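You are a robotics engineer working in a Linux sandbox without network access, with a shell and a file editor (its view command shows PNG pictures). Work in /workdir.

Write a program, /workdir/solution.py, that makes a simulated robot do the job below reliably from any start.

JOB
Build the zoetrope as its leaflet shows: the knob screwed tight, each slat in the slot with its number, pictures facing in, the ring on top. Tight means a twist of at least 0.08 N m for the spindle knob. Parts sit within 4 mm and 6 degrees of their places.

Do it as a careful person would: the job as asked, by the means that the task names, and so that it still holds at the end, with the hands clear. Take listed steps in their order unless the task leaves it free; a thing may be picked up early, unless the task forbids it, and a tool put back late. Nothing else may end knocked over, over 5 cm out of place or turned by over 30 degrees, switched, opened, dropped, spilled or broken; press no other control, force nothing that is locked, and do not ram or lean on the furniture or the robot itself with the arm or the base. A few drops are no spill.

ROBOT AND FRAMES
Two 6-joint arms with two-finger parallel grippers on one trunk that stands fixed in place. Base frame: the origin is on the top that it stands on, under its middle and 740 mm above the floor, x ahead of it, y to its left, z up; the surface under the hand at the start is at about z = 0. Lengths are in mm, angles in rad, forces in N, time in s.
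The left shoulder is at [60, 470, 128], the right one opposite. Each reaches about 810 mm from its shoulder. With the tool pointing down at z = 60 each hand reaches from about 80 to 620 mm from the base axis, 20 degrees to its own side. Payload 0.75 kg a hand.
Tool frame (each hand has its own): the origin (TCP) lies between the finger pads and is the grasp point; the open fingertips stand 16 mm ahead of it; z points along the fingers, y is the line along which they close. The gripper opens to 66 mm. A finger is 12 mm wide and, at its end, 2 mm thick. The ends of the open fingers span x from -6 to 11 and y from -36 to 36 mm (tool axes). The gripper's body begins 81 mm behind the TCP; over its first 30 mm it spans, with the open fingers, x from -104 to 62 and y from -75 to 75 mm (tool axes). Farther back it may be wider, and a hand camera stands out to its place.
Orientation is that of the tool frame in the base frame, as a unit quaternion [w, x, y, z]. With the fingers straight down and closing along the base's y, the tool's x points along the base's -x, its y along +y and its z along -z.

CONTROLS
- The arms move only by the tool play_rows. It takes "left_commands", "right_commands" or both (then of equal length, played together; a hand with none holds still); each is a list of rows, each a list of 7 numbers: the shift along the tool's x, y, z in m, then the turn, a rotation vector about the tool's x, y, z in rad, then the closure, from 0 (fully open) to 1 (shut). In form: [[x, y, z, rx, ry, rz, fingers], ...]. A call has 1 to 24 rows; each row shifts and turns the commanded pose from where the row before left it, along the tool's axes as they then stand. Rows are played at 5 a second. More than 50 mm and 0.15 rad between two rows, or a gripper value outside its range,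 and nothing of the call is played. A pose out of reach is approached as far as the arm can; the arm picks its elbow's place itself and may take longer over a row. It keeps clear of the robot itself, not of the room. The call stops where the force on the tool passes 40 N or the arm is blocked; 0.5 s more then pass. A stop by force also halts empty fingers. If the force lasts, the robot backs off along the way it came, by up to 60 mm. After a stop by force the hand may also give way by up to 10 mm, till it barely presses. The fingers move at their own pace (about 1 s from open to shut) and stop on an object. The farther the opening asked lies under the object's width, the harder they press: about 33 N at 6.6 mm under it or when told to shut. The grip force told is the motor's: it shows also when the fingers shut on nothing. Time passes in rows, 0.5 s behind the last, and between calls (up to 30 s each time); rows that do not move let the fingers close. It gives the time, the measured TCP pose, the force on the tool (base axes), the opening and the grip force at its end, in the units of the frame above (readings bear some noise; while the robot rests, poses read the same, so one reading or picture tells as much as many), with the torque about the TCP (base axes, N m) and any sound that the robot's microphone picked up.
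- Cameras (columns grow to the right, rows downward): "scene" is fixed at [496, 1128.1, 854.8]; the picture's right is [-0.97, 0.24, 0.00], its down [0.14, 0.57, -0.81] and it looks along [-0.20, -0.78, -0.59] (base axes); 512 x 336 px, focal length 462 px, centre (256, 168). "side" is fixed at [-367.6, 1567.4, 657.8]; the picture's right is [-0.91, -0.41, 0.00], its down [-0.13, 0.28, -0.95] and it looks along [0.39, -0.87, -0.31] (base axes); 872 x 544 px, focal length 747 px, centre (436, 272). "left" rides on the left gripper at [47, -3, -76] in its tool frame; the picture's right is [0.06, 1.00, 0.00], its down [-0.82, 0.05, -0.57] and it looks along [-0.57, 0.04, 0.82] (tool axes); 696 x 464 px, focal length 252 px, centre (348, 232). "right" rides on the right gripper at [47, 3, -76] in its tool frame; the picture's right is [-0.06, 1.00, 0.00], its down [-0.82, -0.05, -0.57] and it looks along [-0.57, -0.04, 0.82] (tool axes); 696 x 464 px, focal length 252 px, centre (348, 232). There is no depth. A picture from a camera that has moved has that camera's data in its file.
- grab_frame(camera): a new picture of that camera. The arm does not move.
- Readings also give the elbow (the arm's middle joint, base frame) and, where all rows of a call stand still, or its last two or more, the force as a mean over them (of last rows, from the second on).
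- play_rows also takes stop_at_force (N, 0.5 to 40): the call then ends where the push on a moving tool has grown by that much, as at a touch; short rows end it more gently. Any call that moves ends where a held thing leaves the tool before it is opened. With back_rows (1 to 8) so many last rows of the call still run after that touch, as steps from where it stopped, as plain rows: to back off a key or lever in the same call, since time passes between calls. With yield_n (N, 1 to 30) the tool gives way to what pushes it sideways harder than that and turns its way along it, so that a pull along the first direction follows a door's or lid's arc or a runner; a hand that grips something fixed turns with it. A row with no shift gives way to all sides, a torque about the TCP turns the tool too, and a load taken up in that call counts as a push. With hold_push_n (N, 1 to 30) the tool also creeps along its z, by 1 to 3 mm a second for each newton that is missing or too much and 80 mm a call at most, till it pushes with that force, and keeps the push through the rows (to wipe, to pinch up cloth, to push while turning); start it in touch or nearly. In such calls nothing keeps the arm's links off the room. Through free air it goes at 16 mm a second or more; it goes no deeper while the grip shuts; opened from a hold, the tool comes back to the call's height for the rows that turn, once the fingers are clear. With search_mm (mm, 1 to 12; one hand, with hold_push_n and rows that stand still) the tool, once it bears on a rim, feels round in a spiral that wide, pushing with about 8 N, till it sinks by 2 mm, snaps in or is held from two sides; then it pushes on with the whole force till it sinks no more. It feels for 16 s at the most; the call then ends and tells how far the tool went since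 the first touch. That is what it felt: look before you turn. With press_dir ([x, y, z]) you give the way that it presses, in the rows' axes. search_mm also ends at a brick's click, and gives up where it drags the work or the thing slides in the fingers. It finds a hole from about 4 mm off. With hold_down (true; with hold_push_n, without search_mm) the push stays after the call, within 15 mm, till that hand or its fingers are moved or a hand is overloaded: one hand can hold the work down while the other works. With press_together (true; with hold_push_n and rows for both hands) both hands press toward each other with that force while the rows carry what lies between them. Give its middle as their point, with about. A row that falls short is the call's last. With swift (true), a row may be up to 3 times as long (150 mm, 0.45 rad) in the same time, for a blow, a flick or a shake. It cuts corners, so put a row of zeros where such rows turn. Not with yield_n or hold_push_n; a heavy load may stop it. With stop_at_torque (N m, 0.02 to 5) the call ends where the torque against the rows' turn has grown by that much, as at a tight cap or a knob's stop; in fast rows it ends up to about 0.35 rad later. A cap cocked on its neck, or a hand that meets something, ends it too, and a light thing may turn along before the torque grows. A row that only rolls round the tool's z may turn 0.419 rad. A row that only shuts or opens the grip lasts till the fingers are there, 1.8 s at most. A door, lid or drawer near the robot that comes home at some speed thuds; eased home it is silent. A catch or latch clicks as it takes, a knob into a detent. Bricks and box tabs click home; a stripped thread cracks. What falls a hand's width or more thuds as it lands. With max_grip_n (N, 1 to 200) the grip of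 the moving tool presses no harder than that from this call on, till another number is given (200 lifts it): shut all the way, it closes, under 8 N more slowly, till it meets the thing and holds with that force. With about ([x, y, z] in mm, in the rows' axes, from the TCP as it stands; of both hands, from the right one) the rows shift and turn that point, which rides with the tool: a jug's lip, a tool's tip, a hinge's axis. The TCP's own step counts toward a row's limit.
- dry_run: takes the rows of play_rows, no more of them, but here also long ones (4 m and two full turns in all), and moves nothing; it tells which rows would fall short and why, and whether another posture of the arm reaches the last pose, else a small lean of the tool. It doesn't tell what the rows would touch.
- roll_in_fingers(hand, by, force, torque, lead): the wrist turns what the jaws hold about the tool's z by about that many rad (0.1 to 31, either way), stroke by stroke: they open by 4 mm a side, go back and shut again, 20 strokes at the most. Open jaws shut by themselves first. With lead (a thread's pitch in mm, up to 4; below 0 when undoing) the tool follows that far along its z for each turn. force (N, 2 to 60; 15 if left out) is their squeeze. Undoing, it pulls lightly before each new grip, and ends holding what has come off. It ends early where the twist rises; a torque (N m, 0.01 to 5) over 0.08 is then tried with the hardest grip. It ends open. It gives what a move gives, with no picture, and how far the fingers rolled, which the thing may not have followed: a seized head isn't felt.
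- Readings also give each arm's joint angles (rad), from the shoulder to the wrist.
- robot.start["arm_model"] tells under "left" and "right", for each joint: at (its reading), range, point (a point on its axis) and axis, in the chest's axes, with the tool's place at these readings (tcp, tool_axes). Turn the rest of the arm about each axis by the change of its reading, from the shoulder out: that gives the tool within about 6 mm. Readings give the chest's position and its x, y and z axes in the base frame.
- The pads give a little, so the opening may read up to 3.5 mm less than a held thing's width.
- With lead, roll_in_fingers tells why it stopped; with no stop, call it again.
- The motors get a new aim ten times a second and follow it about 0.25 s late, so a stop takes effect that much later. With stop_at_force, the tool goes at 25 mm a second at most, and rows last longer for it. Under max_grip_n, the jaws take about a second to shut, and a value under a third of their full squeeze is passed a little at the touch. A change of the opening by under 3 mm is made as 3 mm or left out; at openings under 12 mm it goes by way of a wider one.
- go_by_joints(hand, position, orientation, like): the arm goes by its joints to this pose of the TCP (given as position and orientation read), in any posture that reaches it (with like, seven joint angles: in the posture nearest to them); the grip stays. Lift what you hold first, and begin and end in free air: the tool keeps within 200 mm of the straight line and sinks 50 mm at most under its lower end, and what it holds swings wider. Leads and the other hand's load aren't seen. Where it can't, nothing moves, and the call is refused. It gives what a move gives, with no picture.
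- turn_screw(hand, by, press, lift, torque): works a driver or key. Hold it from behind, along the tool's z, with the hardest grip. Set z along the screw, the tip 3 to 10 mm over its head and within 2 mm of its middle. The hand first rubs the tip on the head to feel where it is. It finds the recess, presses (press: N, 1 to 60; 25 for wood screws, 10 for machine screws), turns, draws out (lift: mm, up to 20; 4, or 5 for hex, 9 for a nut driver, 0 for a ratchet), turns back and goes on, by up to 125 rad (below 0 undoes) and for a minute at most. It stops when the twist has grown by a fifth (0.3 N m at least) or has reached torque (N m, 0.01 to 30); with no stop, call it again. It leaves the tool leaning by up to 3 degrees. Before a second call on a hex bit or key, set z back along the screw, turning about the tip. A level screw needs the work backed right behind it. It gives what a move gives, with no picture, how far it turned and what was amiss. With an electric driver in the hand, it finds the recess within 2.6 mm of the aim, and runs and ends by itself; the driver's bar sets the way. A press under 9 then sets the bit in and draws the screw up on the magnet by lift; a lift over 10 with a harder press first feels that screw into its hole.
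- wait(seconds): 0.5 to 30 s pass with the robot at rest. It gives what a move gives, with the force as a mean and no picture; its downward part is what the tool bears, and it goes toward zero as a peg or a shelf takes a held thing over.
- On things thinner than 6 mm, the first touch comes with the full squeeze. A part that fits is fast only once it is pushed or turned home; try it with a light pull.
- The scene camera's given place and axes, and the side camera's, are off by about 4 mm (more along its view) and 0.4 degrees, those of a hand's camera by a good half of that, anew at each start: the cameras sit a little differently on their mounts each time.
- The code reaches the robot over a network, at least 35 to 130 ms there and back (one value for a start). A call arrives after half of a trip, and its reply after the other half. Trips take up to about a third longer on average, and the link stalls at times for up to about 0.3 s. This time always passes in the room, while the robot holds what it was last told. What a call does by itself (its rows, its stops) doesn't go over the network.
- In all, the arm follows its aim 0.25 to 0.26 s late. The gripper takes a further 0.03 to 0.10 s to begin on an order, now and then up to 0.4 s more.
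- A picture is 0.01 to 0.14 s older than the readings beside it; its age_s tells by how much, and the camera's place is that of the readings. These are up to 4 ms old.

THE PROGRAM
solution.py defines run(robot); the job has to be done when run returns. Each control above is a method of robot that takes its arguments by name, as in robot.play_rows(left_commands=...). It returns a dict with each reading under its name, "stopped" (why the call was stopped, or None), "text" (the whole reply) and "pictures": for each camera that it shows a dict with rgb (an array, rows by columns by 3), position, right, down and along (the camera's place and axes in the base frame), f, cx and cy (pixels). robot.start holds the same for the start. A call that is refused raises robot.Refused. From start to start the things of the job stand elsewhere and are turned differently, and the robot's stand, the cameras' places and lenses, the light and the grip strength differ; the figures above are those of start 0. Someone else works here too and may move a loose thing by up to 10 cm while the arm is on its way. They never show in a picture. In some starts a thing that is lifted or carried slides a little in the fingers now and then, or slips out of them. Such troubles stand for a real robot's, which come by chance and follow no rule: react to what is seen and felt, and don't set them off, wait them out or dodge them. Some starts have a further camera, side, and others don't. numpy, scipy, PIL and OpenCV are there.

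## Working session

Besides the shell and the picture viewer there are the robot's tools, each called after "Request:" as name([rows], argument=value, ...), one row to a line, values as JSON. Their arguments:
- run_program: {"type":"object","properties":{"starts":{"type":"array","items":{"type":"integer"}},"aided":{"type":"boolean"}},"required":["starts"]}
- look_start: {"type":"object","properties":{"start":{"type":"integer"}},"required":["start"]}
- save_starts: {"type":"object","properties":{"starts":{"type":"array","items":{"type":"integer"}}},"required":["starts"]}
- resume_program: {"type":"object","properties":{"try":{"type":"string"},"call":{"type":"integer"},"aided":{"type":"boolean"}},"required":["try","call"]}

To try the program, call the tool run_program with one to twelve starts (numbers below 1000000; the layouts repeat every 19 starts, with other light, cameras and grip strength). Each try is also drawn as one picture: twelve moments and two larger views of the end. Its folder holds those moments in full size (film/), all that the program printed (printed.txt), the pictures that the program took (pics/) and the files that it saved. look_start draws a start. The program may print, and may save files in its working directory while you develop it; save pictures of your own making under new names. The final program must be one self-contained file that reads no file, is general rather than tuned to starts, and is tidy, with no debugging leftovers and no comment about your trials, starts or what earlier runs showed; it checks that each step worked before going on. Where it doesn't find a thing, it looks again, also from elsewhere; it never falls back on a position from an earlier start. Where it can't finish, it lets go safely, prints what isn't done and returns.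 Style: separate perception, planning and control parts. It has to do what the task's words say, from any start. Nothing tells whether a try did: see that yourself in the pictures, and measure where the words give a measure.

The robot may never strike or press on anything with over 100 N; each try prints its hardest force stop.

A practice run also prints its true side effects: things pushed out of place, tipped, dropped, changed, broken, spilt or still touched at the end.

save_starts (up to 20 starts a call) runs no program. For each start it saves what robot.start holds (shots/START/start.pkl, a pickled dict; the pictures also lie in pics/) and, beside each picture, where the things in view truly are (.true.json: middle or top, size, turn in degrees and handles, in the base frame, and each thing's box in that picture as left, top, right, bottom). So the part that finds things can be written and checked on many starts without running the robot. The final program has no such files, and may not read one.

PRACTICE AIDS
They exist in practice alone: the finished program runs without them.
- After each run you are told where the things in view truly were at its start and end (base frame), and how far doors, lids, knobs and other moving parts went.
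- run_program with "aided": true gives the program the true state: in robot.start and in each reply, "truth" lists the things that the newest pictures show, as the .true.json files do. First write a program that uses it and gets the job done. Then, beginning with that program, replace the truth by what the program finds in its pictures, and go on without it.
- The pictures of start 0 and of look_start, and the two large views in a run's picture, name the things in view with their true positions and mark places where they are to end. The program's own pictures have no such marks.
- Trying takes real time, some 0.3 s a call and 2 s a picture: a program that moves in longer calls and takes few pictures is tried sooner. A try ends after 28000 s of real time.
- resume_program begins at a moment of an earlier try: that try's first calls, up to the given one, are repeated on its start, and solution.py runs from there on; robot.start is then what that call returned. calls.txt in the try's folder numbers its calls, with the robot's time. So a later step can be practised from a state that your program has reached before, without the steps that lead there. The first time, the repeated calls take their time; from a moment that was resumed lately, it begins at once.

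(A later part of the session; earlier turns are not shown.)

```bash
cd /workdir && cat src/70_look.py
```

```text
# ======================================================================================
# Perception: going to look
# ======================================================================================

class Lookout:
    """Finds things with the hands' cameras and keeps the scene up to date."""

    # The right hand's places: heading from its shoulder, radius, height, lean. The left hand's mirror them.
    SURVEY = ((72, 340, 320, 10), (52, 240, 320, -10), (5, 190, 320, -5), (0, 400, 320, 10), (28, 400, 340, 22),
              (18, 290, 240, 32))
    FURTHER = ((100, 260, 300, -10), (45, 300, 260, 0), (-25, 250, 300, 0), (-12, 440, 260, 20), (12, 460, 260, 20),
               (50, 440, 300, 5))
    STUDY = ((0, 0, 250), (35, 18, 220), (-35, -8, 220))    # swing, lean, distance
    LOOSE = {"foot": spread(0.01 * DEG, (60, 60, 0.1)), "disc": spread(np.array([5, 5, 20]) * DEG, (60, 60, 4))}
    MOVED = spread(np.array([0.7, 0.7, 20]) * DEG, (60, 60, 0.5))
    LIKELY, SURE = 0.45, 0.75       # the share of a part's outline that a picture bears out

    def __init__(self, calibration, scene, planner, mover):
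        self.calibration, self.scene, self.planner, self.mover = calibration, scene, planner, mover
        self.dial_read = False

    def look_at(self, arm, point, distance, **options):
        """A view of a point, or None where the hand cannot get one."""
        tool = self.planner.viewpoint(arm, point, distance, **options)
        if tool is None:
            return None
        if not arm.load:
            arm.set_gap(FULL_GAP)
        try:
            self.mover.travel(arm, tool)
        except Trouble:
            return None
        return arm.look()

    def look_by_nearest(self, point, distance, swing):
        """A view of a point from the nearest free hand that can get one, or None."""
        views = (self.look_at(arm, point, distance, swing=swing) for arm in self.mover.nearest(point))
        return next((view for view in views if view is not None), None)

    def sweep(self, arm, places):
        views = []
        for swing, radius, height, lean in places:
            yaw = -np.sign(arm.chain.shoulder[1]) * swing * DEG
            tool = pose(arm.chain.shoulder * (1, 1, 0) + radius * toward(yaw) + height * Z, tool_axes(yaw, lean * DEG))
            if self.planner.effort(arm, tool) < math.inf and self.planner.room(arm, other_hand=False).gap(tool) > 15:
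                self.mover.travel(arm, tool)
                views.append(arm.look())
        return views

    def calibrate_mount(self, side, picture):
        """Finds how a camera sits on its hand, from the open fingers in its picture."""
        view = View(picture, self.calibration.mount(side))
        fit = fit_outline([view], lambda eye: finger_outline(FULL_GAP), pose(), spread(0.3 * DEG, 2.5), (10, 6, 3, 2, 1.5))
        self.calibration.observe_fingers(side, fit)

    def survey(self):
        """Calibrates both arms and notes where everything is."""
        views = []
        for arm in self.mover.arms:
            for places in (self.SURVEY, self.FURTHER):
                own = self.sweep(arm, places)
                for name, view in itertools.product(("disc", "foot"), own):
                    self.sight(view, name)
                views += own
                self.note_furniture(views)
                if arm.side in self.scene.boards:
                    break
            else:
                raise Trouble(f"the {arm.side} rack is nowhere to be seen")
            if "disc" in self.scene.landmarks and self.mover.nearest(self.scene.frame("disc")[:3, 3])[0] is arm:
                self.study(arm, "disc")
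            self.study(arm, "foot")
        self.note_furniture(views)
        if "disc" not in self.scene.landmarks:
            self.find("disc")
        for name in ("ring", *TUBES):
            self.scene.hints[name] = self.candidates(views, name)
            if name == "ring" and self.scene.hints[name]:
                self.scene.places[name] = pose(self.scene.hints[name][0])
        self.scene.cloths = self.cloths_in(views)

    def note_furniture(self, views):
        disc = [carry(frame, bodies(name)[0]) for name, frame in self.scene.landmarks.items() if name == "disc"]
        views = [self.calibration.refresh(view).without(disc) for view in views]
        for side, sign in zip(SIDES, (1, -1)):
            board = spot_board([view for view in views if view.side == side] or views, sign)
            if board is not None:
                self.scene.boards[side] = board
                self.scene.places.update({(side, i): board @ place for i, place in enumerate(RACK_PLACES)})
        leaflet = spot_leaflet(views)
        if leaflet is not None:
            self.scene.places["leaflet"] = leaflet

    def study(self, arm, name, looks=STUDY):
        """Looks at a landmark from several sides, till the arm's calibration foretells the last picture."""
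        for _ in range(3):
            if self.scene.frame(name) is None:
                self.find(name)
            for swing, lean, distance in looks:
                before = self.scene.frame(name)
                view = self.look_at(arm, before[:3, 3] + 20 * Z, distance, swing=swing * DEG, lean=lean * DEG)
                seen = view is not None and self.sight(view, name)
            if seen and length(self.scene.frame(name)[:3, 3] - before[:3, 3]) < 3 and self.calibration.misfit < 25:
                return
            self.calibration.distrust(arm.side)
            if not seen:
                self.find(name)
        raise Trouble(f"the {arm.side} hand's pictures of the {name} do not agree")

    # ----- the foot and the disc

    def unhidden(self, view, name):
        """The view without what the hands hold, the other hand and the parts that are mounted on a landmark."""
        hulls = [carry(arm.load_frame, body) for arm in self.mover.arms if arm.load for body in bodies(arm.load)]
        hulls += [carry(arm.tool, hull) for arm in self.mover.arms if arm.side != view.side for hull in hand_hulls(arm.gap)]
        if name == self.scene.base and name in self.scene.landmarks:
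            above = self.scene.mounted[self.scene.mounted.index(name) + 1:]
            hulls += [carry(self.scene.frame(part), body) for part in above for body in bodies(part)]
        return view.without(hulls, 3)

    def marks(self, view, name):
        """A landmark's rough pose in a view, with some of its points and their pixels; or None."""
        if name == "disc":
            return spot_disc(view, SEATS[name] if name in self.scene.mounted else BOARD_TOP)
        rough, middle = spot_foot([view]), FOOT_RIM * Z[None]
        return None if rough is None else (rough, middle, view.project(carry(rough, middle)))

    def learn(self, view, name, marks):
        """Fits a landmark near where it is expected and gives the fit to the calibration."""
        expected = self.scene.landmarks[name]
        covariance, guesses = self.calibration.doubt(view, expected[:3, 3], name), [expected]
        if marks:
            rough, points, pixels = marks
            slots = round(wrapped(heading(expected[:3, 0]) - heading(rough[:3, 0])) / (30 * DEG))
            guesses.append(fit_points(view, points @ turn(slots * 30 * DEG * Z), pixels, expected, covariance))
        if name == "disc":
            angles = np.array([-13, -8, -3, 3, 8, 13]) * DEG
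            guesses += [expected @ pose(axes=turn(angle * Z)) for angle in angles if angle ** 2 < 9 * covariance[2, 2]]
        fit = best_fit([self.unhidden(view, name)], self.scene.shape(name), expected, covariance, guesses,
                       (5, 3, 2, 1.5, 1.5))
        return fit.share > 0.72 and fit.count > 45 and self.calibration.observe(view, name, fit)

    def elsewhere(self, view, name, marks):
        """Poses that a landmark may have where it is not as expected."""
        before = self.scene.landmarks.get(name)
        places = [marks[0][:3, 3]] if marks else []
        if name == self.scene.base and "knob" in self.scene.mounted:
            places += [place for place, _ in spot_tubes([view], TUBES["knob"], lambda points: SEATS["knob"])[:3]]
        if before is None or name not in self.scene.mounted:
            return [marks[0]] if marks else []
        return [shifted(before, (place - before[:3, 3]) * (1, 1, 0)) for place in places]

    def sight(self, view, name):
        """Learns from a landmark in a view, also where it has been moved. False where it doesn't show."""
        marks = self.marks(self.unhidden(self.calibration.refresh(view), name), name)
        before, covariance = self.scene.landmarks.get(name), self.calibration.covariance.copy()
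        if before is None or not self.learn(view, name, marks):
            for guess in self.elsewhere(view, name, marks):
                self.calibration.set_landmark(name, guess, self.MOVED if name == self.scene.base == "disc" else self.LOOSE[name])
                if self.learn(view, name, marks):
                    self.dial_read &= name != "disc"
                    break
            else:
                self.calibration.covariance = covariance
                self.scene.landmarks.pop(name, None)
                if before is not None:
                    self.scene.landmarks[name] = before
                return False
        if name == "disc":
            dial = read_dial(self.calibration.refresh(view), self.scene.landmarks[name])
            if dial is not None:
                self.scene.landmarks[name], self.dial_read = dial, True
        return True

    def confirm_base(self, arm, view=None):
        """Makes sure where the spindle is: from a view at hand, from a free hand or by a search. Gives the view."""
        name = self.scene.base

        def confirms(view):
            return view is not None and self.sight(view, name) and (self.dial_read or arm.load not in NUMBERS)

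        if confirms(view):
            return view
        for each, (distance, swing) in itertools.product(self.mover.nearest(self.scene.axis), ((260, 0), (320, 0.6))):
            view = self.look_at(each, self.scene.frame(name)[:3, 3], distance, swing=swing,
                                lean=30 * DEG if arm.load else 10 * DEG)
            if confirms(view):
                return view
        view = self.find(name)
        if not confirms(view):
            raise Trouble("the numbers on the disc cannot be read")
        return view

    # ----- loose parts

    def candidates(self, views, name):
        """Places at which the ring or a small part may be."""
        if name == "ring":
            return [frame[:3, 3] for frame in [spot_ring(views)] if frame is not None]
        hulls = self.scene.hulls(but=[name])
        views = [self.calibration.refresh(view).without(hulls, 3) for view in views]
        return [place for place, _ in spot_tubes(views, TUBES[name], self.scene.floor)]

    def likeliest(self, view, name):
        """How well the best match for the ring or a small part explains a close view, and its frame."""
        best = 0, None
        for place in [] if view is None else self.candidates([view], name)[:3]:
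            if name == "ring":
                fit = fit_outline([view], ring_outline, pose(place), spread(4 * DEG, (6, 6, 5)), (8, 5, 3, 2, 1.5))
                best = fit.share * min(1, fit.count / 100), fit.pose
            elif length(place - view.eye) < 280 and best[0] < self.SURE:
                best = max(best, fit_tube(view, TUBES[name], place), key=lambda option: option[0])
        return best

    def recognise(self, name, place, swing):
        """Looks at a place from close by, and again from another side if in doubt. Gives the view if the thing is there."""
        distance = 170 if name in TUBES else 260
        view = self.look_by_nearest(place + 10 * Z, distance, swing)
        if name in self.LOOSE:
            return view if view is not None and self.sight(view, name) else None
        score, frame = self.likeliest(view, name)
        if self.LIKELY < score < self.SURE:
            first, view = frame, self.look_by_nearest(frame[:3, 3], distance, swing - 1.1)
            score, frame = self.likeliest(view, name)
            if score > self.LIKELY and length(middle_of(name, frame) - middle_of(name, first)) < 5:
                score = self.SURE
        if score < self.SURE:
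            return None
        self.scene.places[name] = frame
        for side, board in self.scene.boards.items():
            self.scene.boards[side] = fit_outline([view.without(self.scene.hulls())], board_outline, board,
                                                  spread((1e-4, 1e-4, 0.5 * DEG), (3, 3, 0.1)), (8, 5, 3, 2)).pose
        return view

    def searches(self, name):
        """Lists of places to inspect, from ever wider searches."""
        hints = self.scene.hints.pop(name, [])
        yield hints
        for arm in self.mover.nearest(hints[0] if hints else 0 * Z):
            looks = [functools.partial(self.sweep, arm, places) for places in (self.SURVEY, self.FURTHER)]
            if hints:
                looks.insert(0, lambda: [self.look_at(arm, hints[0], 320, swing=swing) for swing in (0.6, -0.6)])
            for look in looks:
                views = [view for view in look() if view is not None]
                if name in self.LOOSE:
                    yield [self.scene.frame(name)[:3, 3] for view in views if self.sight(view, name)][-1:]
                elif views:
                    yield self.candidates(views, name)

    def find(self, name):
        """Looks for a thing till it is seen from close by; gives that view."""
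        if name in NUMBERS:
            return self.read_racks()
        if name in self.scene.mounted:
            self.scene.hints[name] = [frame[:3, 3] for frame in [self.scene.frame(name)] if frame is not None]
        else:
            self.scene.forget(name)
        tried = []
        for place in itertools.chain.from_iterable(self.searches(name)):
            earlier = sum(length(place - other) < 25 for other in tried)
            if earlier < 2:
                tried.append(place)
                view = self.recognise(name, place, 0.8 * earlier)
                if view is not None:
                    return view
        raise Trouble(f"the {name} is nowhere to be seen")

    def refit(self, view, name):
        """Refines a loose part's pose from just above it. False where it isn't there."""
        if name in self.LOOSE:
            return self.sight(view, name)
        expected = self.scene.frame(name)
        lying = tilt_of(expected) > 45 * DEG
        covariance = spread(np.array([0.7, 0.7, 4 if lying else 0.7]) * DEG, (2.5, 2.5, 0.6 if name in TUBES else 1))
        fit = best_fit([view], self.scene.shape(name), expected, covariance, jogged(expected, 3), (5, 3, 2, 1.5))
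        if fit.share < 0.5 or fit.count < 12:
            return False
        self.scene.places[name] = fit.pose
        return True

    def read_rack(self, arm, along, distance):
        """Looks at a rack from a place along it. Gives each slat's frame and how well it matches each number."""
        board = self.scene.boards[arm.side]
        point = carry(board, (0, along, 55))
        view = self.look_at(arm, point, distance, swing=heading(board[:3, 0]) - heading(point - arm.chain.shoulder),
                            lean=38 * DEG, row=115)
        if view is None:
            return []
        rack = fit_rack(view, board, 0)
        if rack.share < 0.6 and 1 not in self.scene.mounted:
            rack = fit_rack(view, board, 60)
        if rack.share >= 0.6:
            self.scene.boards[arm.side] = pose(rack.pose[:3, 3] * (1, 1, 0), turn(heading(rack.pose[:3, 0]) * Z))
        slats = [fit_outline([view], self.scene.shape(1), rack.pose @ place, spread(1.2 * DEG, (0.7, 0.7, 0.3))).pose
                 for place in RACK_PLACES]
        return [(slat, read_slat(view, slat)) for slat in slats]

    def read_racks(self):
        """Finds the slats that stand in the racks and reads their numbers, from more places while some are missing."""
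        wanted = np.array([number for number in NUMBERS if number not in self.scene.mounted])
        frames, scores = {}, {}
        for alongs, distance in (((-60, 60), 230), ((110, 0, -110), 200)):
            for arm, along in itertools.product(self.mover.arms, alongs):
                for i, (frame, reading) in enumerate(self.read_rack(arm, along, distance)):
                    place = arm.side, i
                    if abs(RACK_PLACES[i][1, 3] - along) < 80 or place not in frames:
                        frames[place] = frame
                    scores[place] = np.maximum(scores.get(place, 0), reading[wanted - 1])
            table, places = np.reshape(list(scores.values()), (-1, len(wanted))), list(frames.values())
            found = {int(wanted[column]): places[row] for row, column in zip(*linear_sum_assignment(table, maximize=True))
                     if table[row, column] > max(0.7, table[row].max() - 0.05)}
            if len(found) == len(wanted):
                break
        if not found:
            raise Trouble("no slat can be read in the racks")
        for name in [name for name in self.scene.places if name in NUMBERS or isinstance(name, tuple)]:
            del self.scene.places[name]
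        self.scene.places.update(found)

    # ----- cloths

    def cloths_in(self, views):
        """The middles of the crumpled cloths that some views show."""
        hulls = self.scene.hulls(but=["cloth", *TUBES]) + [carry(board, BOARD) for board in self.scene.boards.values()]
        hulls += FIXTURES + [hull + arm.chain.shoulder * (1, 1, 0) for arm in self.mover.arms for hull in ARM_BASE]
        seen, middles = [middle for view in views for middle in spot_cloths(view.without(hulls, 4))], []
        while seen:
            middles.append(np.median([each for each in seen if length(each - seen[0]) < CLOTH_RADIUS], 0))
            seen = [each for each in seen if length(each - seen[0]) >= CLOTH_RADIUS]
        return middles

    def cloth_near(self, place):
        """The middle of the cloth at a place as it shows from above, or None."""
        views = [self.look_by_nearest(place + CLOTH_HEIGHT / 2 * Z, 330, swing) for swing in (0, -0.4)]
        middles = self.cloths_in([view for view in views if view is not None])
        return next((middle for middle in middles if length(middle - place) < 1.5 * CLOTH_RADIUS), None)

    # ----- what a hand holds

    def check_load(self, arm, *others):
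        """Measures how a part lies in the hand, from its own camera and any other views. Gives its own view."""
        view, name = arm.look(), arm.load
        hand = [carry(view.tool, hull) for hull in hand_hulls(arm.gap)]
        views = [view] + [self.calibration.refresh(other).without(hand, 3) for other in others]
        start, pads = view.tool @ arm.as_taken, view.tool @ pose((PAD_MIDDLE, 0, 8))

        def play(pivot, slide):
            return spread_in(pads, np.array([0.5, pivot, 0.6]) * DEG, (slide, 0.4, 0.8 * slide), start[:3, 3])

        if name in NUMBERS:
            start = fit_points(view, *slat_tips(view, start), start, 4 * play(0.25, 4.5))
            fit = fit_outline(views, lambda eye: slat_outline(eye, 0, 66), start, play(0.4, 0.5))
        else:
            shape = self.scene.shape(name)
            if name in TUBES:
                shape = functools.partial(tube_outline, tube=TUBES[name]._replace(contrast=ANY_STEP))
            guesses = [shifted(start, pads[:3, :3] @ slide) for slide in box((0, -2.5, 2.5, -5, 5), [0], (0, 4))]
            fit = best_fit(views, shape, start, play(1.5, 2.2), [arm.load_frame, *guesses], (5, 3, 2, 1.5))
        if fit.share > 0.5:
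            arm.in_hand = inverse(view.tool) @ fit.pose
        return view

    def check_slat_face(self, arm):
        """Measures from the other hand how far a slat has swung in the fingers; its own camera sees it edge-on."""
        other, start = self.mover.other(arm), arm.load_frame
        middle, pads = carry(start, SLAT_HEIGHT / 2 * Z), arm.tool @ pose((PAD_MIDDLE, 0, 8))
        swing = 0.6 * wrapped(heading(start[:3, 0]) - heading(middle - other.chain.shoulder))
        view = self.look_at(other, middle, 200, swing=swing, lean=40 * DEG)
        if view is not None:
            view = view.without([carry(arm.tool, hull) for hull in hand_hulls(arm.gap)], 3)
            covariance = spread_in(pads, np.array([0.5, 8, 0.6]) * DEG, (4, 1, 4), start[:3, 3])
            guesses = [turned_about(pads[:3, 3], pads[:3, 1] * angle * DEG) @ shifted(start, -drop * Z)
                       for angle in range(-12, 13, 4) for drop in (0, 5)]
            fit = best_fit([view], slat_outline, start, covariance, guesses, (5, 3, 2, 1.5))
            if fit.share > 0.7:
                change = twist_between(arm.in_hand, inverse(arm.tool) @ fit.pose)
                arm.in_hand = arm.as_taken = twisted(arm.in_hand, change * (0, 1, 0, 1, 0, 1))

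    # ----- what is mounted

    def fit_at_seat(self, view, name):
        seat, shape = self.scene.seat(name), self.scene.shape(name)
        if name in TUBES:
            covariance = spread(1 * DEG, (1, 1, 3))
            shape = functools.partial(tube_outline, tube=TUBES[name]._replace(contrast=ANY_STEP))
            if TUBES[name].bore:
                view = view.without([self.scene.axis + drum(BORE, SEATS[name] + TUBES[name].height, SPINDLE_TOP, 8)])
        else:
            covariance = spread(3 * DEG, (3, 3, 5)) if name == "ring" else spread(np.array([2, 2, 1]) * DEG, (1, 1, 3))
        return best_fit([view], shape, seat, covariance, [shifted(seat, rise * Z) for rise in (0, 4, 8)], (5, 3, 2, 1.5))

    def offset_from_seat(self, arm, name, allowed):
        """The shift from a part's seat to where it shows, or None. It looks from more sides while that seems too much."""
        offsets = []
        for swing in (None, 0, 0.7, -0.7):
            middle = middle_of(name, self.scene.seat(name))
            view = arm.look() if swing is None else self.look_at(arm, middle, 200, swing=swing, lean=25 * DEG)
            if view is not None:
                self.sight(view, self.scene.base)
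                fit = self.fit_at_seat(self.calibration.refresh(view), name)
                if fit.share > self.LIKELY and fit.count > 10:
                    offsets.append(middle_of(name, fit.pose) - middle_of(name, self.scene.seat(name)))
                    if length(offsets[-1] / allowed) < 1:
                        return offsets[-1]
        return np.median(offsets, 0) if len(offsets) > 1 else None
```

```bash
cd /workdir && cat src/80_handle.py
```

```text
# ======================================================================================
# Control: handling the parts
# ======================================================================================

def tolerance(tilt, yaw, across, height):
    return np.array([tilt * DEG, tilt * DEG, yaw * DEG, across, across, height])


class Fitter:
    """Takes parts, carries them and fits them."""

    TOUCHED = spread(np.array([0.5, 0.5, 3]) * DEG, (0.8, 0.8, 0.1))    # how far a touch may shift the disc
    STROKE = 2.55       # the wrist rolls from minus this to plus this
    TIGHT = 0.2         # N m as the wrist reads it, its own friction included
    SEATED = np.array([6, 6, 3.5])          # how far from its seat a part may show that the spindle or a slot guides
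    CENTRED = np.array([3.6, 3.6, 3.0])     # the same for the ring, which has play on the slats

    def __init__(self, calibration, scene, planner, mover, lookout):
        self.calibration, self.scene, self.planner = calibration, scene, planner
        self.mover, self.lookout = mover, lookout
        self.last_arm = None        # the one that mounted the newest part

    # ----- taking and letting go

    @staticmethod
    def descend(arm, tool):
        """Lowers the open hand to a pose. False where something keeps it higher."""
        arm.glide(arm.above(tool, 12))
        arm.settle(arm.above(tool, 12), tolerance(1.2, 2, 0.9, 2.5))
        for _ in range(3):
            left = arm.tool[2, 3] - tool[2, 3]
            if left < 1.2 or not arm.lower(left, 1 + int(left / 5), free=left > 6):
                break
        arm.relax()
        return arm.tool[2, 3] - tool[2, 3] < 4

    def close_on(self, arm, tool, width):
        """Lowers the open hand to a pose and shuts it. False, with the hand open again, where it didn't get the thing."""
        gap = arm.gap
        if self.descend(arm, tool):
            arm.set_gap(0)
            if max(width - 4.2, 0.9) < arm.gap < width + 2:
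                return True
        arm.set_gap(gap)
        self.rise(arm)
        return False

    def rise(self, arm, height=STAND_OFF):
        """Lifts the hand straight up, or by the shoulder alone where that is out of reach."""
        if self.calibration.joints_for(arm.side, shifted(arm.tool, height * Z), 0.04) is None:
            arm.lower(-height, 6, free=True)
        else:
            arm.glide(shifted(arm.tool, height * Z), 10)

    def check_grip(self, arm):
        name = arm.load
        if arm.gap < max(grip_width(name) - 5, 0.9):
            arm.load = None
            self.scene.hints[name] = [arm.tool[:3, 3] * (1, 1, 0), *self.scene.hints.get(name, [])]
            raise Trouble(f"the {title(name)} slipped out of the hand")

    def get_clear(self, arm):
        """Frees a hand after a step has failed."""
        if not arm.load:
            arm.set_gap(min(FULL_GAP, arm.gap + 14))
        if self.planner.room(arm).gap(arm.tool) < 15:
            self.rise(arm)

    def let_go(self, arm, spare=16):
        arm.relax()
        arm.set_gap(grip_width(arm.load) + spare)
        arm.load = None

    def leave_mounted(self, arm, spare=16):
        self.last_arm = arm
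        self.scene.mounted.append(arm.load)
        self.let_go(arm, spare)

    def take_hold(self, name):
        """Shuts a hand on a loose part; gives the arm, and the tool's pose in the part's frame."""
        for _ in range(6):
            if self.scene.frame(name) is None:
                self.lookout.find(name)
            planned = self.scene.frame(name)
            if planned is None:
                raise Trouble(f"the {title(name)} is nowhere to be seen")
            arm, hold, gap = choose_grip(self.planner, name)
            arm.set_gap(gap)
            self.mover.travel(arm, shifted(planned @ hold, STAND_OFF * Z))
            if not self.lookout.refit(arm.look(), name):
                self.lookout.find(name)
                continue
            change = twist_between(planned, self.scene.frame(name))
            if length(change[3:]) > 8 or length(change[:3]) > 8 * DEG:
                continue
            if self.close_on(arm, self.scene.frame(name) @ hold, grip_width(name)):
                return arm, hold
            self.lookout.find(name)
        raise Trouble(f"the {title(name)} could not be taken")

    def pick(self, name):
        """Takes a loose part and lifts it; gives the arm that holds it."""
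        for arm in self.mover.arms:
            if arm.load == name:
                return arm
        arm, hold = self.take_hold(name)
        off = twist_between(pose(), inverse(arm.tool) @ self.scene.frame(name) @ hold)
        arm.load, arm.in_hand = name, twisted(pose(), off * (0, 1, 0, 1, 0, 1)) @ inverse(hold)    # the pads square the rest
        arm.as_taken, arm.origin = arm.in_hand, self.scene.frame(name)
        self.scene.forget(name)
        self.rise(arm, 60 if name in NUMBERS else STAND_OFF)
        self.check_grip(arm)
        return arm

    def put_down(self, arm, frame):
        """Stands the part in hand in a free place, or a slat in its rack."""
        name, tool = arm.load, frame @ inverse(arm.in_hand)
        clear, across = (RACK_BAR - BOARD_TOP + 6, 0.7) if name in NUMBERS else (8, 2)
        self.mover.travel(arm, shifted(tool, (clear + 32) * Z))
        arm.glide(shifted(tool, (clear + 2) * Z), 10)
        arm.settle(arm.above(tool, clear), tolerance(1, 2 * across, across, 2.5), arm.in_hand[:3, 3])
        self.check_grip(arm)
        arm.lower(arm.load_frame[2, 3] - frame[2, 3] + 4)
        place = arm.load_frame[:3, 3]
        frame = pose((*place[:2], self.scene.floor(place)), frame[:3, :3])
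        self.let_go(arm)
        if name in self.lookout.LOOSE:
            self.calibration.set_landmark(name, frame, self.lookout.LOOSE[name] / 400)
        else:
            self.scene.places[name] = frame
        self.rise(arm, 55)

    def put_aside(self, arm):
        if arm.load in TUBES and arm.in_hand[2, 2] > 0:
            arm.in_hand = arm.in_hand @ pose(TUBES[arm.load].height * Z, turn(math.pi * X))
        self.put_down(arm, choose_spot(self.planner, arm))

    def put_back(self, arm):
        if arm.load in NUMBERS:
            self.put_down(arm, arm.origin)
        elif arm.load == "cloth":
            self.lay_cloth(arm, arm.origin)
        elif arm.load:
            self.put_aside(arm)

    def pick_upright(self, name):
        """Takes a part with the fingers along its axis; one that needs a slanted grip is stood up first."""
        for _ in range(3):
            arm = self.pick(name)
            if arm.in_hand[2, 2] < -math.cos(10 * DEG):
                return arm
            self.put_aside(arm)
        raise Trouble(f"the {name} does not stay upright")

    def bring_foot_near(self):
        """Slides the foot, which is too heavy to carry, to where both hands reach it well."""
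        if better_site(self.planner) is None:
            return
        arm, _ = self.take_hold("foot")
        site, start = better_site(self.planner), arm.tool
        if site is not None:
            arm.drag(site - self.scene.axis)
        self.scene.landmarks["foot"] = shifted(self.scene.frame("foot"), (arm.tool - start)[:3, 3] * (1, 1, 0))
        self.calibration.loosen("foot", spread(0, (3, 3, 0)))
        arm.set_gap(30)
        self.rise(arm, 65)
        self.lookout.study(arm, "foot", self.lookout.STUDY[:2])

    # ----- cloths

    def carry_cloth(self, arm, start, goal, deeper=0.0):
        """Pinches a cloth's middle, lifts it clear and lays it down at another place."""
        first, second = choose_cloth_way(self.planner, arm, start, goal)
        arm.set_gap(FULL_GAP)
        self.mover.travel(arm, shifted(first, 2 * CLOTH_HEIGHT * Z))
        arm.glide(shifted(first, -deeper * Z), 10)
        arm.set_gap(0)
        arm.load, arm.in_hand, arm.origin = "cloth", pose(), first
        self.scene.places.pop("cloth", None)
        self.rise(arm, CLOTH_HANG)
        self.lay_cloth(arm, second)

    def lay_cloth(self, arm, tool):
        self.mover.travel(arm, shifted(tool, CLOTH_HANG * Z))
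        arm.glide(tool, 10)
        self.let_go(arm, FULL_GAP)
        self.rise(arm, 2 * CLOTH_HEIGHT)

    def take_cloth_off(self, home):
        """Lays a cloth on a free spot."""
        arm = self.mover.nearest(home)[0]
        for deeper, spot in itertools.product((0, 6, 12), free_spots(self.planner, arm, CLOTH_RADIUS + 15)[:1]):
            self.carry_cloth(arm, home, spot, deeper)
            if self.lookout.cloth_near(home) is None:
                self.scene.places["cloth"] = pose(spot)
                return
        raise Trouble("the cloth cannot be taken off")

    def put_cloth_back(self, home):
        """Lays the cloth where it was, and shifts it while its middle shows too far from there."""
        arm, spot = self.mover.nearest(home)[0], self.scene.frame("cloth")[:3, 3]
        for deeper in (6, 6, 12, 12):
            self.carry_cloth(arm, spot, home, deeper)
            middle = self.lookout.cloth_near(home)
            if middle is not None:
                if length(middle - home) < 25:
                    return
                spot = middle
        raise Trouble("the cloth is not back in its place")

    # ----- the parts on the spindle

    def lower_onto_spindle(self, arm, yaw, miss):
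        """Sets the part in hand on the spindle's tip. Gives the function from its height to the tool's pose."""
        def tool_at(height):
            return pose(self.scene.axis + miss + height * Z, turn(yaw * Z)) @ inverse(arm.in_hand)

        for _ in range(4):
            before = self.scene.axis
            if length(twist_between(arm.tool, tool_at(SPINDLE_TOP + 16))[3:]) > 20:
                self.mover.travel(arm, tool_at(SPINDLE_TOP + 25))
            arm.glide(tool_at(SPINDLE_TOP + 12))
            self.check_grip(arm)
            view = self.lookout.check_load(arm)
            self.lookout.confirm_base(arm, None if arm.load == "disc" else view)
            if length(self.scene.axis - before) < 6:
                break
        arm.settle(arm.above(tool_at(SPINDLE_TOP), 6), tolerance(0.8, 4, 0.45, 2), arm.in_hand[:3, 3], 10)
        arm.lower(arm.load_frame[2, 3] - SPINDLE_TOP + (7 if arm.load == "knob" else 10), 5)
        self.check_grip(arm)
        self.calibration.loosen(self.scene.base, self.TOUCHED if self.scene.base == "disc" else spread(0, (0.6, 0.6, 0)))
        return tool_at

    @staticmethod
    def misses():
        """The shifts of the aim for one try after another."""
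        return np.r_[np.zeros((2, 3)), rim(4), rim(4) @ turn(math.pi / 4 * Z) * 1.8]

    def slip_on(self, name):
        """Puts the bearing, the disc or the spacer on the spindle."""
        if "disc" not in self.scene.mounted:
            self.bring_foot_near()
        arm = self.pick_upright(name)
        slot_one_at_work = work_seat(self.planner)[:3, :3] @ turn(30 * DEG * Z)
        _, frame = choose_placing(self.planner, arm, pose(self.scene.axis + SPINDLE_TOP * Z, slot_one_at_work),
                                  0.8 if name == "disc" else 0)
        if frame is None:
            raise Trouble("the spindle is out of reach")
        for miss in self.misses():
            tool_at = self.lower_onto_spindle(arm, heading(frame[:3, 0]), miss)
            if SPINDLE_TOP - 4.5 < arm.load_frame[2, 3] < SPINDLE_TOP - 1.5:
                arm.lower(10)
            if arm.load_frame[2, 3] > SPINDLE_TOP - 4.5 and name != "disc":
                arm.feel_round(3)
            if arm.load_frame[2, 3] < SPINDLE_TOP - 4.5:
                break
            self.rise(arm, 14)
        else:
            raise Trouble(f"the {name} does not go onto the spindle")
        arm.glide(tool_at(SEATS[name] - 3), 6, free=False)
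        if name == "disc":
            frame = pose(self.scene.axis + SEATS[name] * Z, turn(heading(arm.load_frame[:3, 0]) * Z))
            self.calibration.set_landmark(name, frame, spread(np.array([1, 1, 8]) * DEG, (1.5, 1.5, 0.3)))
        self.leave_mounted(arm)
        arm.glide(tool_at(SPINDLE_TOP + 25))

    def check_disc(self):
        """Has both hands measure the disc in its place, which also readies them for the work on it."""
        self.lookout.study(self.last_arm, "disc", self.lookout.STUDY[:2])
        self.lookout.study(self.mover.other(self.last_arm), "disc")

    def check_seat(self, name):
        """Looks whether a part that was let go sits in its place; one that doesn't counts as loose again."""
        allowed = self.CENTRED if name == "ring" else self.SEATED
        offset = self.lookout.offset_from_seat(self.last_arm, name, allowed)
        if offset is None or length(offset / allowed) > 1:
            self.scene.mounted.remove(name)
            self.scene.hints[name] = [self.scene.axis]
            if offset is not None and name != "knob":
                self.scene.places[name] = shifted(self.scene.seat(name), offset)
            raise Trouble(f"the {title(name)} does not sit in its place")

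    def start_knob(self):
        """Turns the knob onto the thread, and pulls to feel that it has taken."""
        arm = self.pick_upright("knob")
        facing = heading(self.scene.axis - arm.chain.shoulder)
        yaw = heading((pose(axes=tool_axes(facing + self.STROKE)) @ arm.in_hand)[:3, 0])
        for miss in self.misses():
            self.lower_onto_spindle(arm, yaw, miss)
            arm.roll(self.STROKE - arm.aim[5], 0.3)
            resting = arm.tool[2, 3]
            arm.relax()
            arm.lower(-6, 2)
            risen = arm.tool[2, 3] - resting
            self.check_grip(arm)
            if risen < 2.5:
                break
            self.rise(arm, 14)
            arm.roll(-self.STROKE - arm.aim[5])
        else:
            raise Trouble("the knob does not take the thread")
        arm.lower(4, 1)
        self.leave_mounted(arm)

    def tighten_knob(self):
        """Turns the knob stroke by stroke till the wrist feels it tight."""
        arm, height, wide = self.last_arm, SEATS["knob"] + FINGER_TIP + 2.5, grip_width("knob") + 16
        for _ in range(14):
            arm.set_gap(wide)
            if length(arm.tool[:3, 3] - self.scene.axis - height * Z) > 15:
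                self.lookout.confirm_base(arm)
                axes = tool_axes(heading(self.scene.axis - arm.chain.shoulder))
                self.mover.travel(arm, pose(self.scene.axis + (height + STAND_OFF) * Z, axes))
                arm.set_gap(wide)
            arm.roll(-self.STROKE - arm.aim[5])
            self.calibration.loosen("disc", self.TOUCHED)
            self.lookout.sight(arm.look(), "disc")
            axes = turn_onto(arm.tool[:3, 2], -Z) @ arm.tool[:3, :3]
            arm.settle(pose(self.scene.axis + height * Z, axes), tolerance(0.8, 6, 0.7, 1.5))
            arm.set_gap(0)
            if arm.gap < grip_width("knob") - 5:
                self.scene.mounted.remove("knob")
                raise Trouble("the knob is not on the spindle")
            arm.lower(3, 1)
            if not arm.roll(self.STROKE - arm.aim[5], 0.22, stop_at_torque=0.12) or abs(arm.moment[2]) > 0.12:
                for _ in range(12):
                    arm.roll(0.04)
                    if abs(arm.moment[2]) > self.TIGHT:
                        arm.set_gap(wide)
                        arm.relax()
                        self.rise(arm)
                        self.calibration.loosen("disc", spread(np.array([0.5, 0.5, 20]) * DEG, (1.5, 1.5, 0.1)))
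                        return
        raise Trouble("the knob does not get tight")

    # ----- the slats

    def swing_round(self, arm, angle):
        """Carries the hand round the spindle, and with it the disc that it has hold of."""
        count = 1 + int(abs(angle) / (5 * DEG))
        turns = [turned_about(self.scene.axis, angle * (i + 1) / count * Z) for i in range(count)]
        start = arm.tool
        arm.follow([arm.joints_for(each @ start) for each in turns], 12, free=False)
        angle = wrapped(heading(arm.tool[:3, 3] - self.scene.axis) - heading(start[:3, 3] - self.scene.axis))
        self.scene.turn_disc(angle)
        self.calibration.loosen("disc", self.TOUCHED)

    def bring_slot_round(self, number):
        """Turns the disc, by its rim or by a slat, till a slot is near the work place."""
        for _ in range(6):
            angle = turn_to_work(self.planner, number)
            if abs(angle) < 20 * DEG and self.lookout.dial_read:
                return
            if abs(angle) >= 20 * DEG:
                angle = float(np.clip(angle, -1.7, 1.7))
                (arm, hold, gap), width = choose_turning(self.planner, angle)
                arm.set_gap(gap)
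                self.mover.travel(arm, shifted(self.scene.frame("disc") @ hold, STAND_OFF * Z))
                before = self.scene.frame("disc")
                seen = self.lookout.sight(arm.look(), "disc")
                if seen and length(twist_between(before, self.scene.frame("disc")) * (0, 0, 60, 1, 1, 1)) < 8 \
                        and self.close_on(arm, self.scene.frame("disc") @ hold, width):
                    self.swing_round(arm, angle)
                    arm.relax()
                    arm.set_gap(gap)
                    self.rise(arm)
            self.lookout.confirm_base(self.mover.nearest(self.scene.axis)[0])
        raise Trouble(f"slot {number} does not come round")

    def insert_slat(self, number):
        self.bring_slot_round(number)
        arm = self.pick(number)

        def mouth():
            frame = self.scene.frame("disc") @ slot_frame(number)
            return pose(frame[:3, 3], turn(heading(frame[:3, 0]) * Z))

        def tool_at(height, out=0.0, along=0.0):
            return mouth() @ pose((out, along, height)) @ inverse(arm.in_hand)

        def depth():
            return mouth()[2, 3] - arm.load_frame[2, 3]

        for attempt, (out, along, _) in enumerate(self.misses() * (1, 1.6, 0)):
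            if attempt in (2, 6):
                self.rise(arm, 80)
                self.lookout.check_slat_face(arm)
                self.mover.park(self.mover.other(arm))
            for _ in range(4):
                before = mouth()
                if length(twist_between(arm.tool, tool_at(10, 10))[3:]) > 20:
                    self.mover.travel(arm, max((tool_at(14, away) for away in (35, 28, 21)), key=self.planner.room(arm).gap))
                arm.glide(tool_at(10, 21))
                self.check_grip(arm)
                self.lookout.confirm_base(arm, self.lookout.check_load(arm))
                if length(mouth()[:3, 3] - before[:3, 3]) < 6:
                    break
            arm.glide(tool_at(7, out, along), 10)
            arm.settle(arm.above(tool_at(0, out, along), 5), tolerance(1, 1.2, 0.6, 2.2), arm.in_hand[:3, 3])
            arm.lower(9 - depth(), 4)
            self.calibration.loosen("disc", self.TOUCHED)
            self.check_grip(arm)
            if depth() > 3:
                arm.lower(SLOT_DEPTH + 6 - depth())
                if depth() > SLOT_DEPTH - 3:
                    break
            self.rise(arm, depth() + 10)
        else:
            raise Trouble(f"slat {number} does not go into its slot")
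        if number + 1 in NUMBERS:
            arm.relax()
            self.swing_round(arm, np.clip(turn_to_work(self.planner, number + 1), -0.9, 0.9))
            arm.lower(4, 1)
        self.leave_mounted(arm, 14)
        self.rise(arm)

    # ----- the ring

    def lay_ring(self):
        arm = self.pick("ring")
        tops = SEATS["disc"] + RIM_TOP - SLOT_DEPTH + SLAT_HEIGHT
        _, frame = choose_placing(self.planner, arm, self.scene.seat("ring"))
        if frame is None:
            raise Trouble("the drum is out of reach")

        def tool_at(height, miss=0):
            return pose(self.scene.axis + miss + height * Z, frame[:3, :3]) @ inverse(arm.in_hand)

        for miss in self.misses() * 2:
            for _ in range(4):
                before = self.scene.axis
                if length(twist_between(arm.tool, tool_at(tops + 15))[3:]) > 20:
                    self.mover.travel(arm, tool_at(tops + 28))
                self.check_grip(arm)
                self.lookout.check_load(arm, self.lookout.confirm_base(arm))
                if length(self.scene.axis - before) < 6:
                    break
            arm.glide(tool_at(tops + 8, miss), 10)
            arm.settle(arm.above(tool_at(tops - 4, miss), 10), tolerance(0.7, 4, 0.8, 2.5), arm.in_hand[:3, 3])
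            arm.lower(arm.load_frame[2, 3] - SEATS["ring"] + 5, 6)
            self.calibration.loosen("disc", self.TOUCHED)
            if arm.load_frame[2, 3] < SEATS["ring"] + 4:
                break
            self.rise(arm, 20)
        else:
            raise Trouble("the ring does not go over the slats")
        self.leave_mounted(arm, 14)
        self.rise(arm)

    def centre_ring(self):
        """Pushes the ring to the middle by closing the fingers loosely round its wall; a firm grip would swing it."""
        for _ in range(4):
            offset = self.lookout.offset_from_seat(self.last_arm, "ring", 0.6 * self.CENTRED)
            if offset is None or length(offset / self.CENTRED) < 0.6 or offset[2] > self.CENTRED[2]:
                return
            arm, hold, gap = choose_centring(self.planner, offset * (1, 1, 0))
            self.last_arm, tool = arm, self.scene.seat("ring") @ hold
            arm.set_gap(gap)
            self.mover.travel(arm, shifted(tool, STAND_OFF * Z))
            if self.descend(arm, tool):
                arm.set_gap(grip_width("ring"))
                arm.set_gap(gap)
            self.rise(arm)
```

```bash
cd /workdir && cat src/90_job.py; cat dev/off.py; cat dev/hooks.py; cat dev/spy.py
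```

```text
# ======================================================================================
# The job
# ======================================================================================

class Job:
    """The leaflet's steps in their order, each tried again after a mishap."""

    ORDER = ("bearing", "disc", "spacer", "knob", *NUMBERS, "ring")
    TRIES = 3

    def __init__(self, robot):
        start = robot.start
        chest = pose(start["chest position"], np.array(start["chest axes"]).T)
        self.robot, self.mishaps, self.done = robot, (Trouble, robot.Refused, ValueError), []
        self.calibration = Calibration({side: Chain(start["arm_model"][side], chest) for side in SIDES})
        self.arms = [Arm(robot, side, self.calibration) for side in SIDES]
        self.scene = Scene(self.calibration)
        self.planner = Planner(self.scene, self.arms)
        self.mover = Mover(self.planner)
        self.lookout = Lookout(self.calibration, self.scene, self.planner, self.mover)
        self.fitter = Fitter(self.calibration, self.scene, self.planner, self.mover, self.lookout)

    def prepare(self):
        self.lookout.survey()
        self.lookout.read_racks()
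        self.lookout.find("ring")
        for name in TUBES:
            with contextlib.suppress(Trouble):
                self.lookout.find(name)
        for place in self.scene.cloths:
            if self.under(place, 1.6 * CLOTH_RADIUS):
                home = self.lookout.cloth_near(place)
                if home is not None and self.under(home, CLOTH_RADIUS):
                    self.uncover(home)
        for name in TUBES:
            if name not in self.scene.places:
                raise Trouble(f"the {name} is nowhere to be seen")

    def under(self, place, radius):
        """The small parts that lie this near a place, or are not found and so may."""
        return [name for name in TUBES
                if name not in self.scene.places or length(self.scene.frame(name)[:3, 3] - place) < radius]

    def uncover(self, home):
        """Takes a cloth off, stands the small parts that lay under or beside it in the open, and lays it back."""
        self.fitter.take_cloth_off(home)
        for name in self.under(home, 2 * CLOTH_RADIUS):
            self.scene.hints.setdefault(name, [home])
            with contextlib.suppress(Trouble):
                self.lookout.find(name)
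                self.attempt(lambda: self.fitter.put_aside(self.fitter.pick(name)))
        try:
            self.fitter.put_cloth_back(home)
        except Trouble as trouble:
            print(f"Not done: {trouble}.")

    def mount(self, name):
        """Puts a part on, unless an earlier try got that far; then secures it and checks it."""
        if name not in self.scene.mounted:
            if name in NUMBERS:
                self.fitter.insert_slat(name)
            elif name == "knob":
                self.fitter.start_knob()
            elif name == "ring":
                self.fitter.lay_ring()
            else:
                self.fitter.slip_on(name)
        if name == "knob":
            self.fitter.tighten_knob()
        elif name == "ring":
            self.fitter.centre_ring()
        if name == "disc":
            self.fitter.check_disc()
        else:
            self.fitter.check_seat(name)

    def attempt(self, step, *arguments):
        for tries_left in reversed(range(self.TRIES)):
            try:
                return step(*arguments)
            except self.mishaps:
                for arm in self.arms:
                    with contextlib.suppress(*self.mishaps):
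                        self.fitter.get_clear(arm)
                if not tries_left:
                    raise

    def build(self):
        for side in SIDES:
            self.lookout.calibrate_mount(side, self.robot.start["pictures"][side])
        self.attempt(self.prepare)
        for name in self.ORDER:
            self.attempt(self.mount, name)
            self.done.append(name)

    def withdraw(self):
        """Puts down what is still held and takes both hands clear."""
        for step, arm in itertools.product((self.fitter.put_back, self.mover.park), self.arms):
            with contextlib.suppress(*self.mishaps):
                self.attempt(step, arm)


def run(robot):
    job = Job(robot)
    try:
        job.build()
        print("The zoetrope is built.")
    except job.mishaps as trouble:
        undone = [title(name) for name in job.ORDER if name not in job.done]
        print(f"Stopped: {trouble}. Not done: {', '.join(undone)}.")
    finally:
        job.withdraw()
exec(open('/workdir/dev/shot.py').read())
class Dummy: Refused = KeyError
def offline(path):
    K, START, st = pickle.load(open('/workdir/runs/' + path + '.pkl', 'rb')); R = Dummy(); R.start = START
    job = Job(R); job.calibration.__dict__.update(K['cal']); job.scene.__dict__.update(K['scene']); job.scene.landmarks = job.calibration.landmarks; job.lookout.__dict__.update(K['look'])
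    for a, d in zip(job.arms, K['arms']): a.__dict__.update(d)
    return job
def put(arm, tool):
    arm.joints = arm.joints_for(tool); arm.read = arm.chain.forward(arm.joints)
for n in ('survey', 'study', 'find', 'confirm_base'): trace(Lookout, n, True)
trace(Lookout, 'read_racks', True, lambda r, s: sorted((k, v[:2, 3].round().tolist()) for k, v in s.scene.places.items() if k in NUMBERS))
trace(Lookout, 'sight', after=lambda r, s, v, n: f'{lastfit()} m{s.calibration.misfit:.0f} ' + both(n, s.scene.landmarks.get(n)) if r else lastfit())
trace(Lookout, 'candidates', nargs=0)
trace(Lookout, 'likeliest')
trace(Lookout, 'recognise', after=lambda r, s, n, *a: both(n, s.scene.frame(n)))
trace(Lookout, 'refit', after=lambda r, s, v, n: lastfit() + ' ' + both(n, s.scene.frame(n)))
trace(Lookout, 'check_load', after=lambda r, s, a, *o: lastfit() + ' slid ' + str(twist_between(a.as_taken, a.in_hand) * U6) + both(a.load, a.load_frame))
trace(Lookout, 'check_slat_face', after=lambda r, s, a: lastfit() + ' ' + both(a.load, a.load_frame))
trace(Lookout, 'fit_at_seat', after=lambda r, s, v, n: lastfit() + ' ' + both(n, ST['fit'].pose))
trace(None, 'choose_grip', after=lambda r, p, n: 'tool ' + brief(p.scene.frame(n) @ r.hold @ pose(axes=np.diag([-1, 1, -1]))))
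trace(None, 'choose_centring')
for n in ('pick', 'put_down', 'put_aside', 'bring_foot_near', 'slip_on', 'check_seat', 'start_knob', 'tighten_knob', 'insert_slat', 'lay_ring', 'centre_ring', 'bring_slot_round'): trace(Fitter, n, True)
trace(Fitter, 'close_on', nargs=2, after=lambda r, s, a, t, w: f'gap {a.gap} off {twist_between(t, a.tool) * U6}')
trace(Fitter, 'swing_round')
_settle = Arm.settle
def settle(self, tool, tol, point=(0, 0, 0), *a, **k):
    n = ST['calls']; r = _settle(self, tool, tol, point, *a, **k)
    if not r: say('settle failed', ST['calls'] - n, twist_between(tool @ pose(point), self.tool @ pose(point)) * U6)
    return r
Arm.settle = settle
_lower = Arm.lower
def lower(self, depth, *a, **k):
    z = self.tool[2, 3]; r = _lower(self, depth, *a, **k)
    if self.load: say('lower %.1f went %.1f' % (depth, z - self.tool[2, 3]), self.load_frame[:3, 3] - JOB.scene.axis, 'gap', self.gap)
    return r
Arm.lower = lower
trace(Arm, 'feel_round', after=lambda r, a, w: a.load_frame[:3, 3] - JOB.scene.axis)
trace(Arm, 'roll', after=lambda r, a, *x: 'j5 %.2f z %.1f mz %.2f' % (a.joints[5], a.tool[2, 3], a.moment[2]))
_attempt = Job.attempt
def attempt(self, step, *a):
    def traced(*a):
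        try: return step(*a)
        except Exception as e:
            say('EXC', repr(e), [(f.name, f.lineno) for f in traceback.extract_tb(e.__traceback__) if f.name not in ('w', 'traced')]); raise
    return _attempt(self, traced, *a)
Job.attempt = attempt
trace(Lookout, 'cloths_in', nargs=0)
trace(Lookout, 'cloth_near')
trace(None, 'choose_cloth_way', nargs=4)
for n in ('carry_cloth', 'take_cloth_off', 'put_cloth_back'): trace(Fitter, n, True, nargs=5)
trace(Fitter, 'lay_cloth', nargs=3)


import pickle, traceback, time, sys, os
np.set_printoptions(precision=1, suppress=True, linewidth=220)
OUT = open('out.txt', 'w'); MOV = open('moves.txt', 'w')
U6 = np.array([57.3, 57.3, 57.3, 1, 1, 1])
ST = dict(calls=0, t=0.0, pics=0, depth=0)
SHOTS = []
def say(*a): print(f"{ST['calls']:4d} {ST['t']:5.0f} " + ' ' * ST['depth'], *a, file=OUT, flush=True)
class Spy:
    def __init__(s, robot):
        s.robot = robot; s.start = robot.start; s.Refused = robot.Refused
    def __getattr__(s, n):
        def f(**k):
            r = getattr(s.robot, n)(**k); ST['calls'] += 1; ST['t'] = r.get('t', ST['t']); ST['reply'] = {a: b for a, b in r.items() if a != 'pictures'}
            if n == 'grab_frame': ST['pics'] += 1; ST['truth'] = r.get('truth'); ST['raw'] = r['pictures'][k['camera']]['rgb']
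            if n == 'play_rows':
                sd = 'left' if 'left_commands' in k else 'right'; rows = np.array(k[sd + '_commands'])
                print(ST['calls'], sd[0], len(rows), np.array(r[sd + '_position']), 'F', np.array(r[sd + '_contact_force']), 'M', r[sd + '_moment'], 'gap', r[sd + '_finger_gap'], 'sum', rows[:, :3].sum(0) * 1000, rows[:, 3:6].sum(0) * 57.3, 'j', r[sd + '_joint angles'], {a: b for a, b in k.items() if 'commands' not in a} or '', file=MOV, flush=True)
            if r.get('stopped'): say('STOPPED', r['stopped'][:150])
            return r
        return f
def brief(x):
    if isinstance(x, Arm): return x.side[0].upper()
    if isinstance(x, View): return 'v%s' % getattr(x, 'id', '')
    if isinstance(x, Fit): return 'fit(%.2f,%d)' % (x.share, x.count)
    if isinstance(x, np.ndarray): return str(x[:3, 3]) + '^%.1f>%.0f' % (tilt_of(x) / DEG, heading(x[:3, 0]) / DEG) if x.shape == (4, 4) else str(x) if x.size < 7 else '.'
    if isinstance(x, (tuple, list)): return '(' + ','.join(map(brief, x[:5])) + ')'
    if isinstance(x, (float, np.floating)): return '%.2f' % x
    return str(x) if x is None or isinstance(x, (str, int, bool, np.bool_)) else ''
def trace(owner, name, enter=False, after=None, nargs=3):
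    g = globals() if owner is None else None; f = g[name] if g else getattr(owner, name)
    def w(*a, **k):
        head = name + ' ' + ' '.join(filter(None, map(brief, a[:nargs])))
        if enter: say(head); ST['depth'] += 1
        try: r = f(*a, **k)
        except Trouble as e:
            if not getattr(e, 'said', 0): say('TROUBLE', name, e); e.said = 1
            raise
        finally: ST['depth'] -= enter
        if after: say(head, '->', brief(r), after(r, *a))
        elif not enter: say(head, '->', brief(r))
        return r
    if g: g[name] = w
    else: setattr(owner, name, w)
def true_of(name, near=None):
    T = [t for t in ST.get('truth') or [] if t['name'].endswith(' slat' if name in NUMBERS else ' ' + name)]
    if not T: return ''
    t = min(T, key=lambda t: length(np.array(t['centre']) - near)) if near is not None else T[0]
    return f"true {t['centre']} ^{t['tilt']}>{t['yaw']}"
def centre(name, F): return carry(F, Z * {'foot': 47.5, 'disc': 13, 'ring': 8, 'knob': 8.0, 'bearing': 6, 'spacer': 6}.get(name, 42.5))
def both(name, F): return '' if F is None else f'est {centre(name, F)} ^{tilt_of(F) / DEG:.1f}>{heading(F[:3, 0]) / DEG:.0f} ' + true_of(name, centre(name, F))
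_look = Arm.look
def look(self):
    v = _look(self); v.id = ST['pics']; os.makedirs('v', exist_ok=True); cv2.imwrite('v/%d.jpg' % v.id, np.clip(v.rgb, 0, 255).astype(np.uint8)[..., ::-1], [cv2.IMWRITE_JPEG_QUALITY, 97])
    SHOTS.append(dict(id=v.id, side=v.side, camera=v.camera, tool=v.tool, gap=v.gap, focal=v.focal, centre=v.centre, truth=ST['truth'], load=self.load, as_taken=self.as_taken, in_hand=self.in_hand, things=JOB.scene.things(), mounted=list(JOB.scene.mounted), boards=dict(JOB.scene.boards), joints=v.joints, read=v.read))
    return v
Arm.look = look
_best = best_fit
def best_fit(*a, **k):
    ST['fit'] = _best(*a, **k); ST['moved'] = twist_between(a[2], ST['fit'].pose) * U6; return ST['fit']
lastfit = lambda: brief(ST.get('fit')) + ' d' + str(ST.get('moved'))
exec(open('/workdir/dev/hooks.py').read())
def keep(name):
    JOB.robot = None
    for a in JOB.arms: a.robot = None
    pickle.dump((dict(cal=JOB.calibration.__dict__, scene={k: v for k, v in JOB.scene.__dict__.items() if k != 'landmarks'}, look={k: v for k, v in JOB.lookout.__dict__.items() if k not in ('calibration', 'scene', 'planner', 'mover', 'calibrate_mount')},
                      arms=[{k: v for k, v in a.__dict__.items() if k not in ('robot', 'calibration', 'chain')} for a in JOB.arms], chains=None) | dict(cal={k: v for k, v in JOB.calibration.__dict__.items() if k != 'chains'}), START, {k: ST[k] for k in ('calls', 'pics')}), open(f'k_{name}.pkl', 'wb'))
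    JOB.robot = ROBOT
    for a in JOB.arms: a.robot = ROBOT
    say('KEPT', name)
def restore(path):
    global START
    K, START, st = pickle.load(open('/workdir/runs/' + path + '.pkl', 'rb')); ROBOT.start = START; ST.update(st)
    job = Job(ROBOT); job.calibration.__dict__.update(K['cal']); job.scene.__dict__.update(K['scene']); job.scene.landmarks = job.calibration.landmarks; job.lookout.__dict__.update(K['look'])
    for a, d in zip(job.arms, K['arms']): a.__dict__.update(d)
    job.prepare = lambda: None; job.lookout.calibrate_mount = lambda *a: None; START['pictures'] = dict(left=0, right=0); job.fitter.last_arm = job.arms[1]
    return job
_mount = Job.mount
def mount(self, name):
    if RESUME and name in self.scene.mounted and name not in ST.setdefault('begun', set()): return
    ST.setdefault('begun', set()).add(name)
    if not os.path.exists(f'k_{name}.pkl'): keep(name)
    return _mount(self, name)
Job.mount = mount
RESUME = None
_run, _Job = run, Job
def run(robot):
    global JOB, ROBOT, START, Job
    ROBOT = Spy(robot); START = {k: v for k, v in robot.start.items() if k != 'pictures'}
    JOB = restore(RESUME) if RESUME else Job(ROBOT)
    Job = lambda robot: JOB
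    try: _run(ROBOT)
    except Exception as e:
        say('CRASH', repr(e), [(f.name, f.lineno) for f in traceback.extract_tb(e.__traceback__) if f.name not in ('w', 'run')])
    finally:
        Job = _Job; keep('end'); say('END', JOB.scene.mounted, 'cpu', round(time.process_time())); pickle.dump(SHOTS, open('shots.pkl', 'wb'))
```

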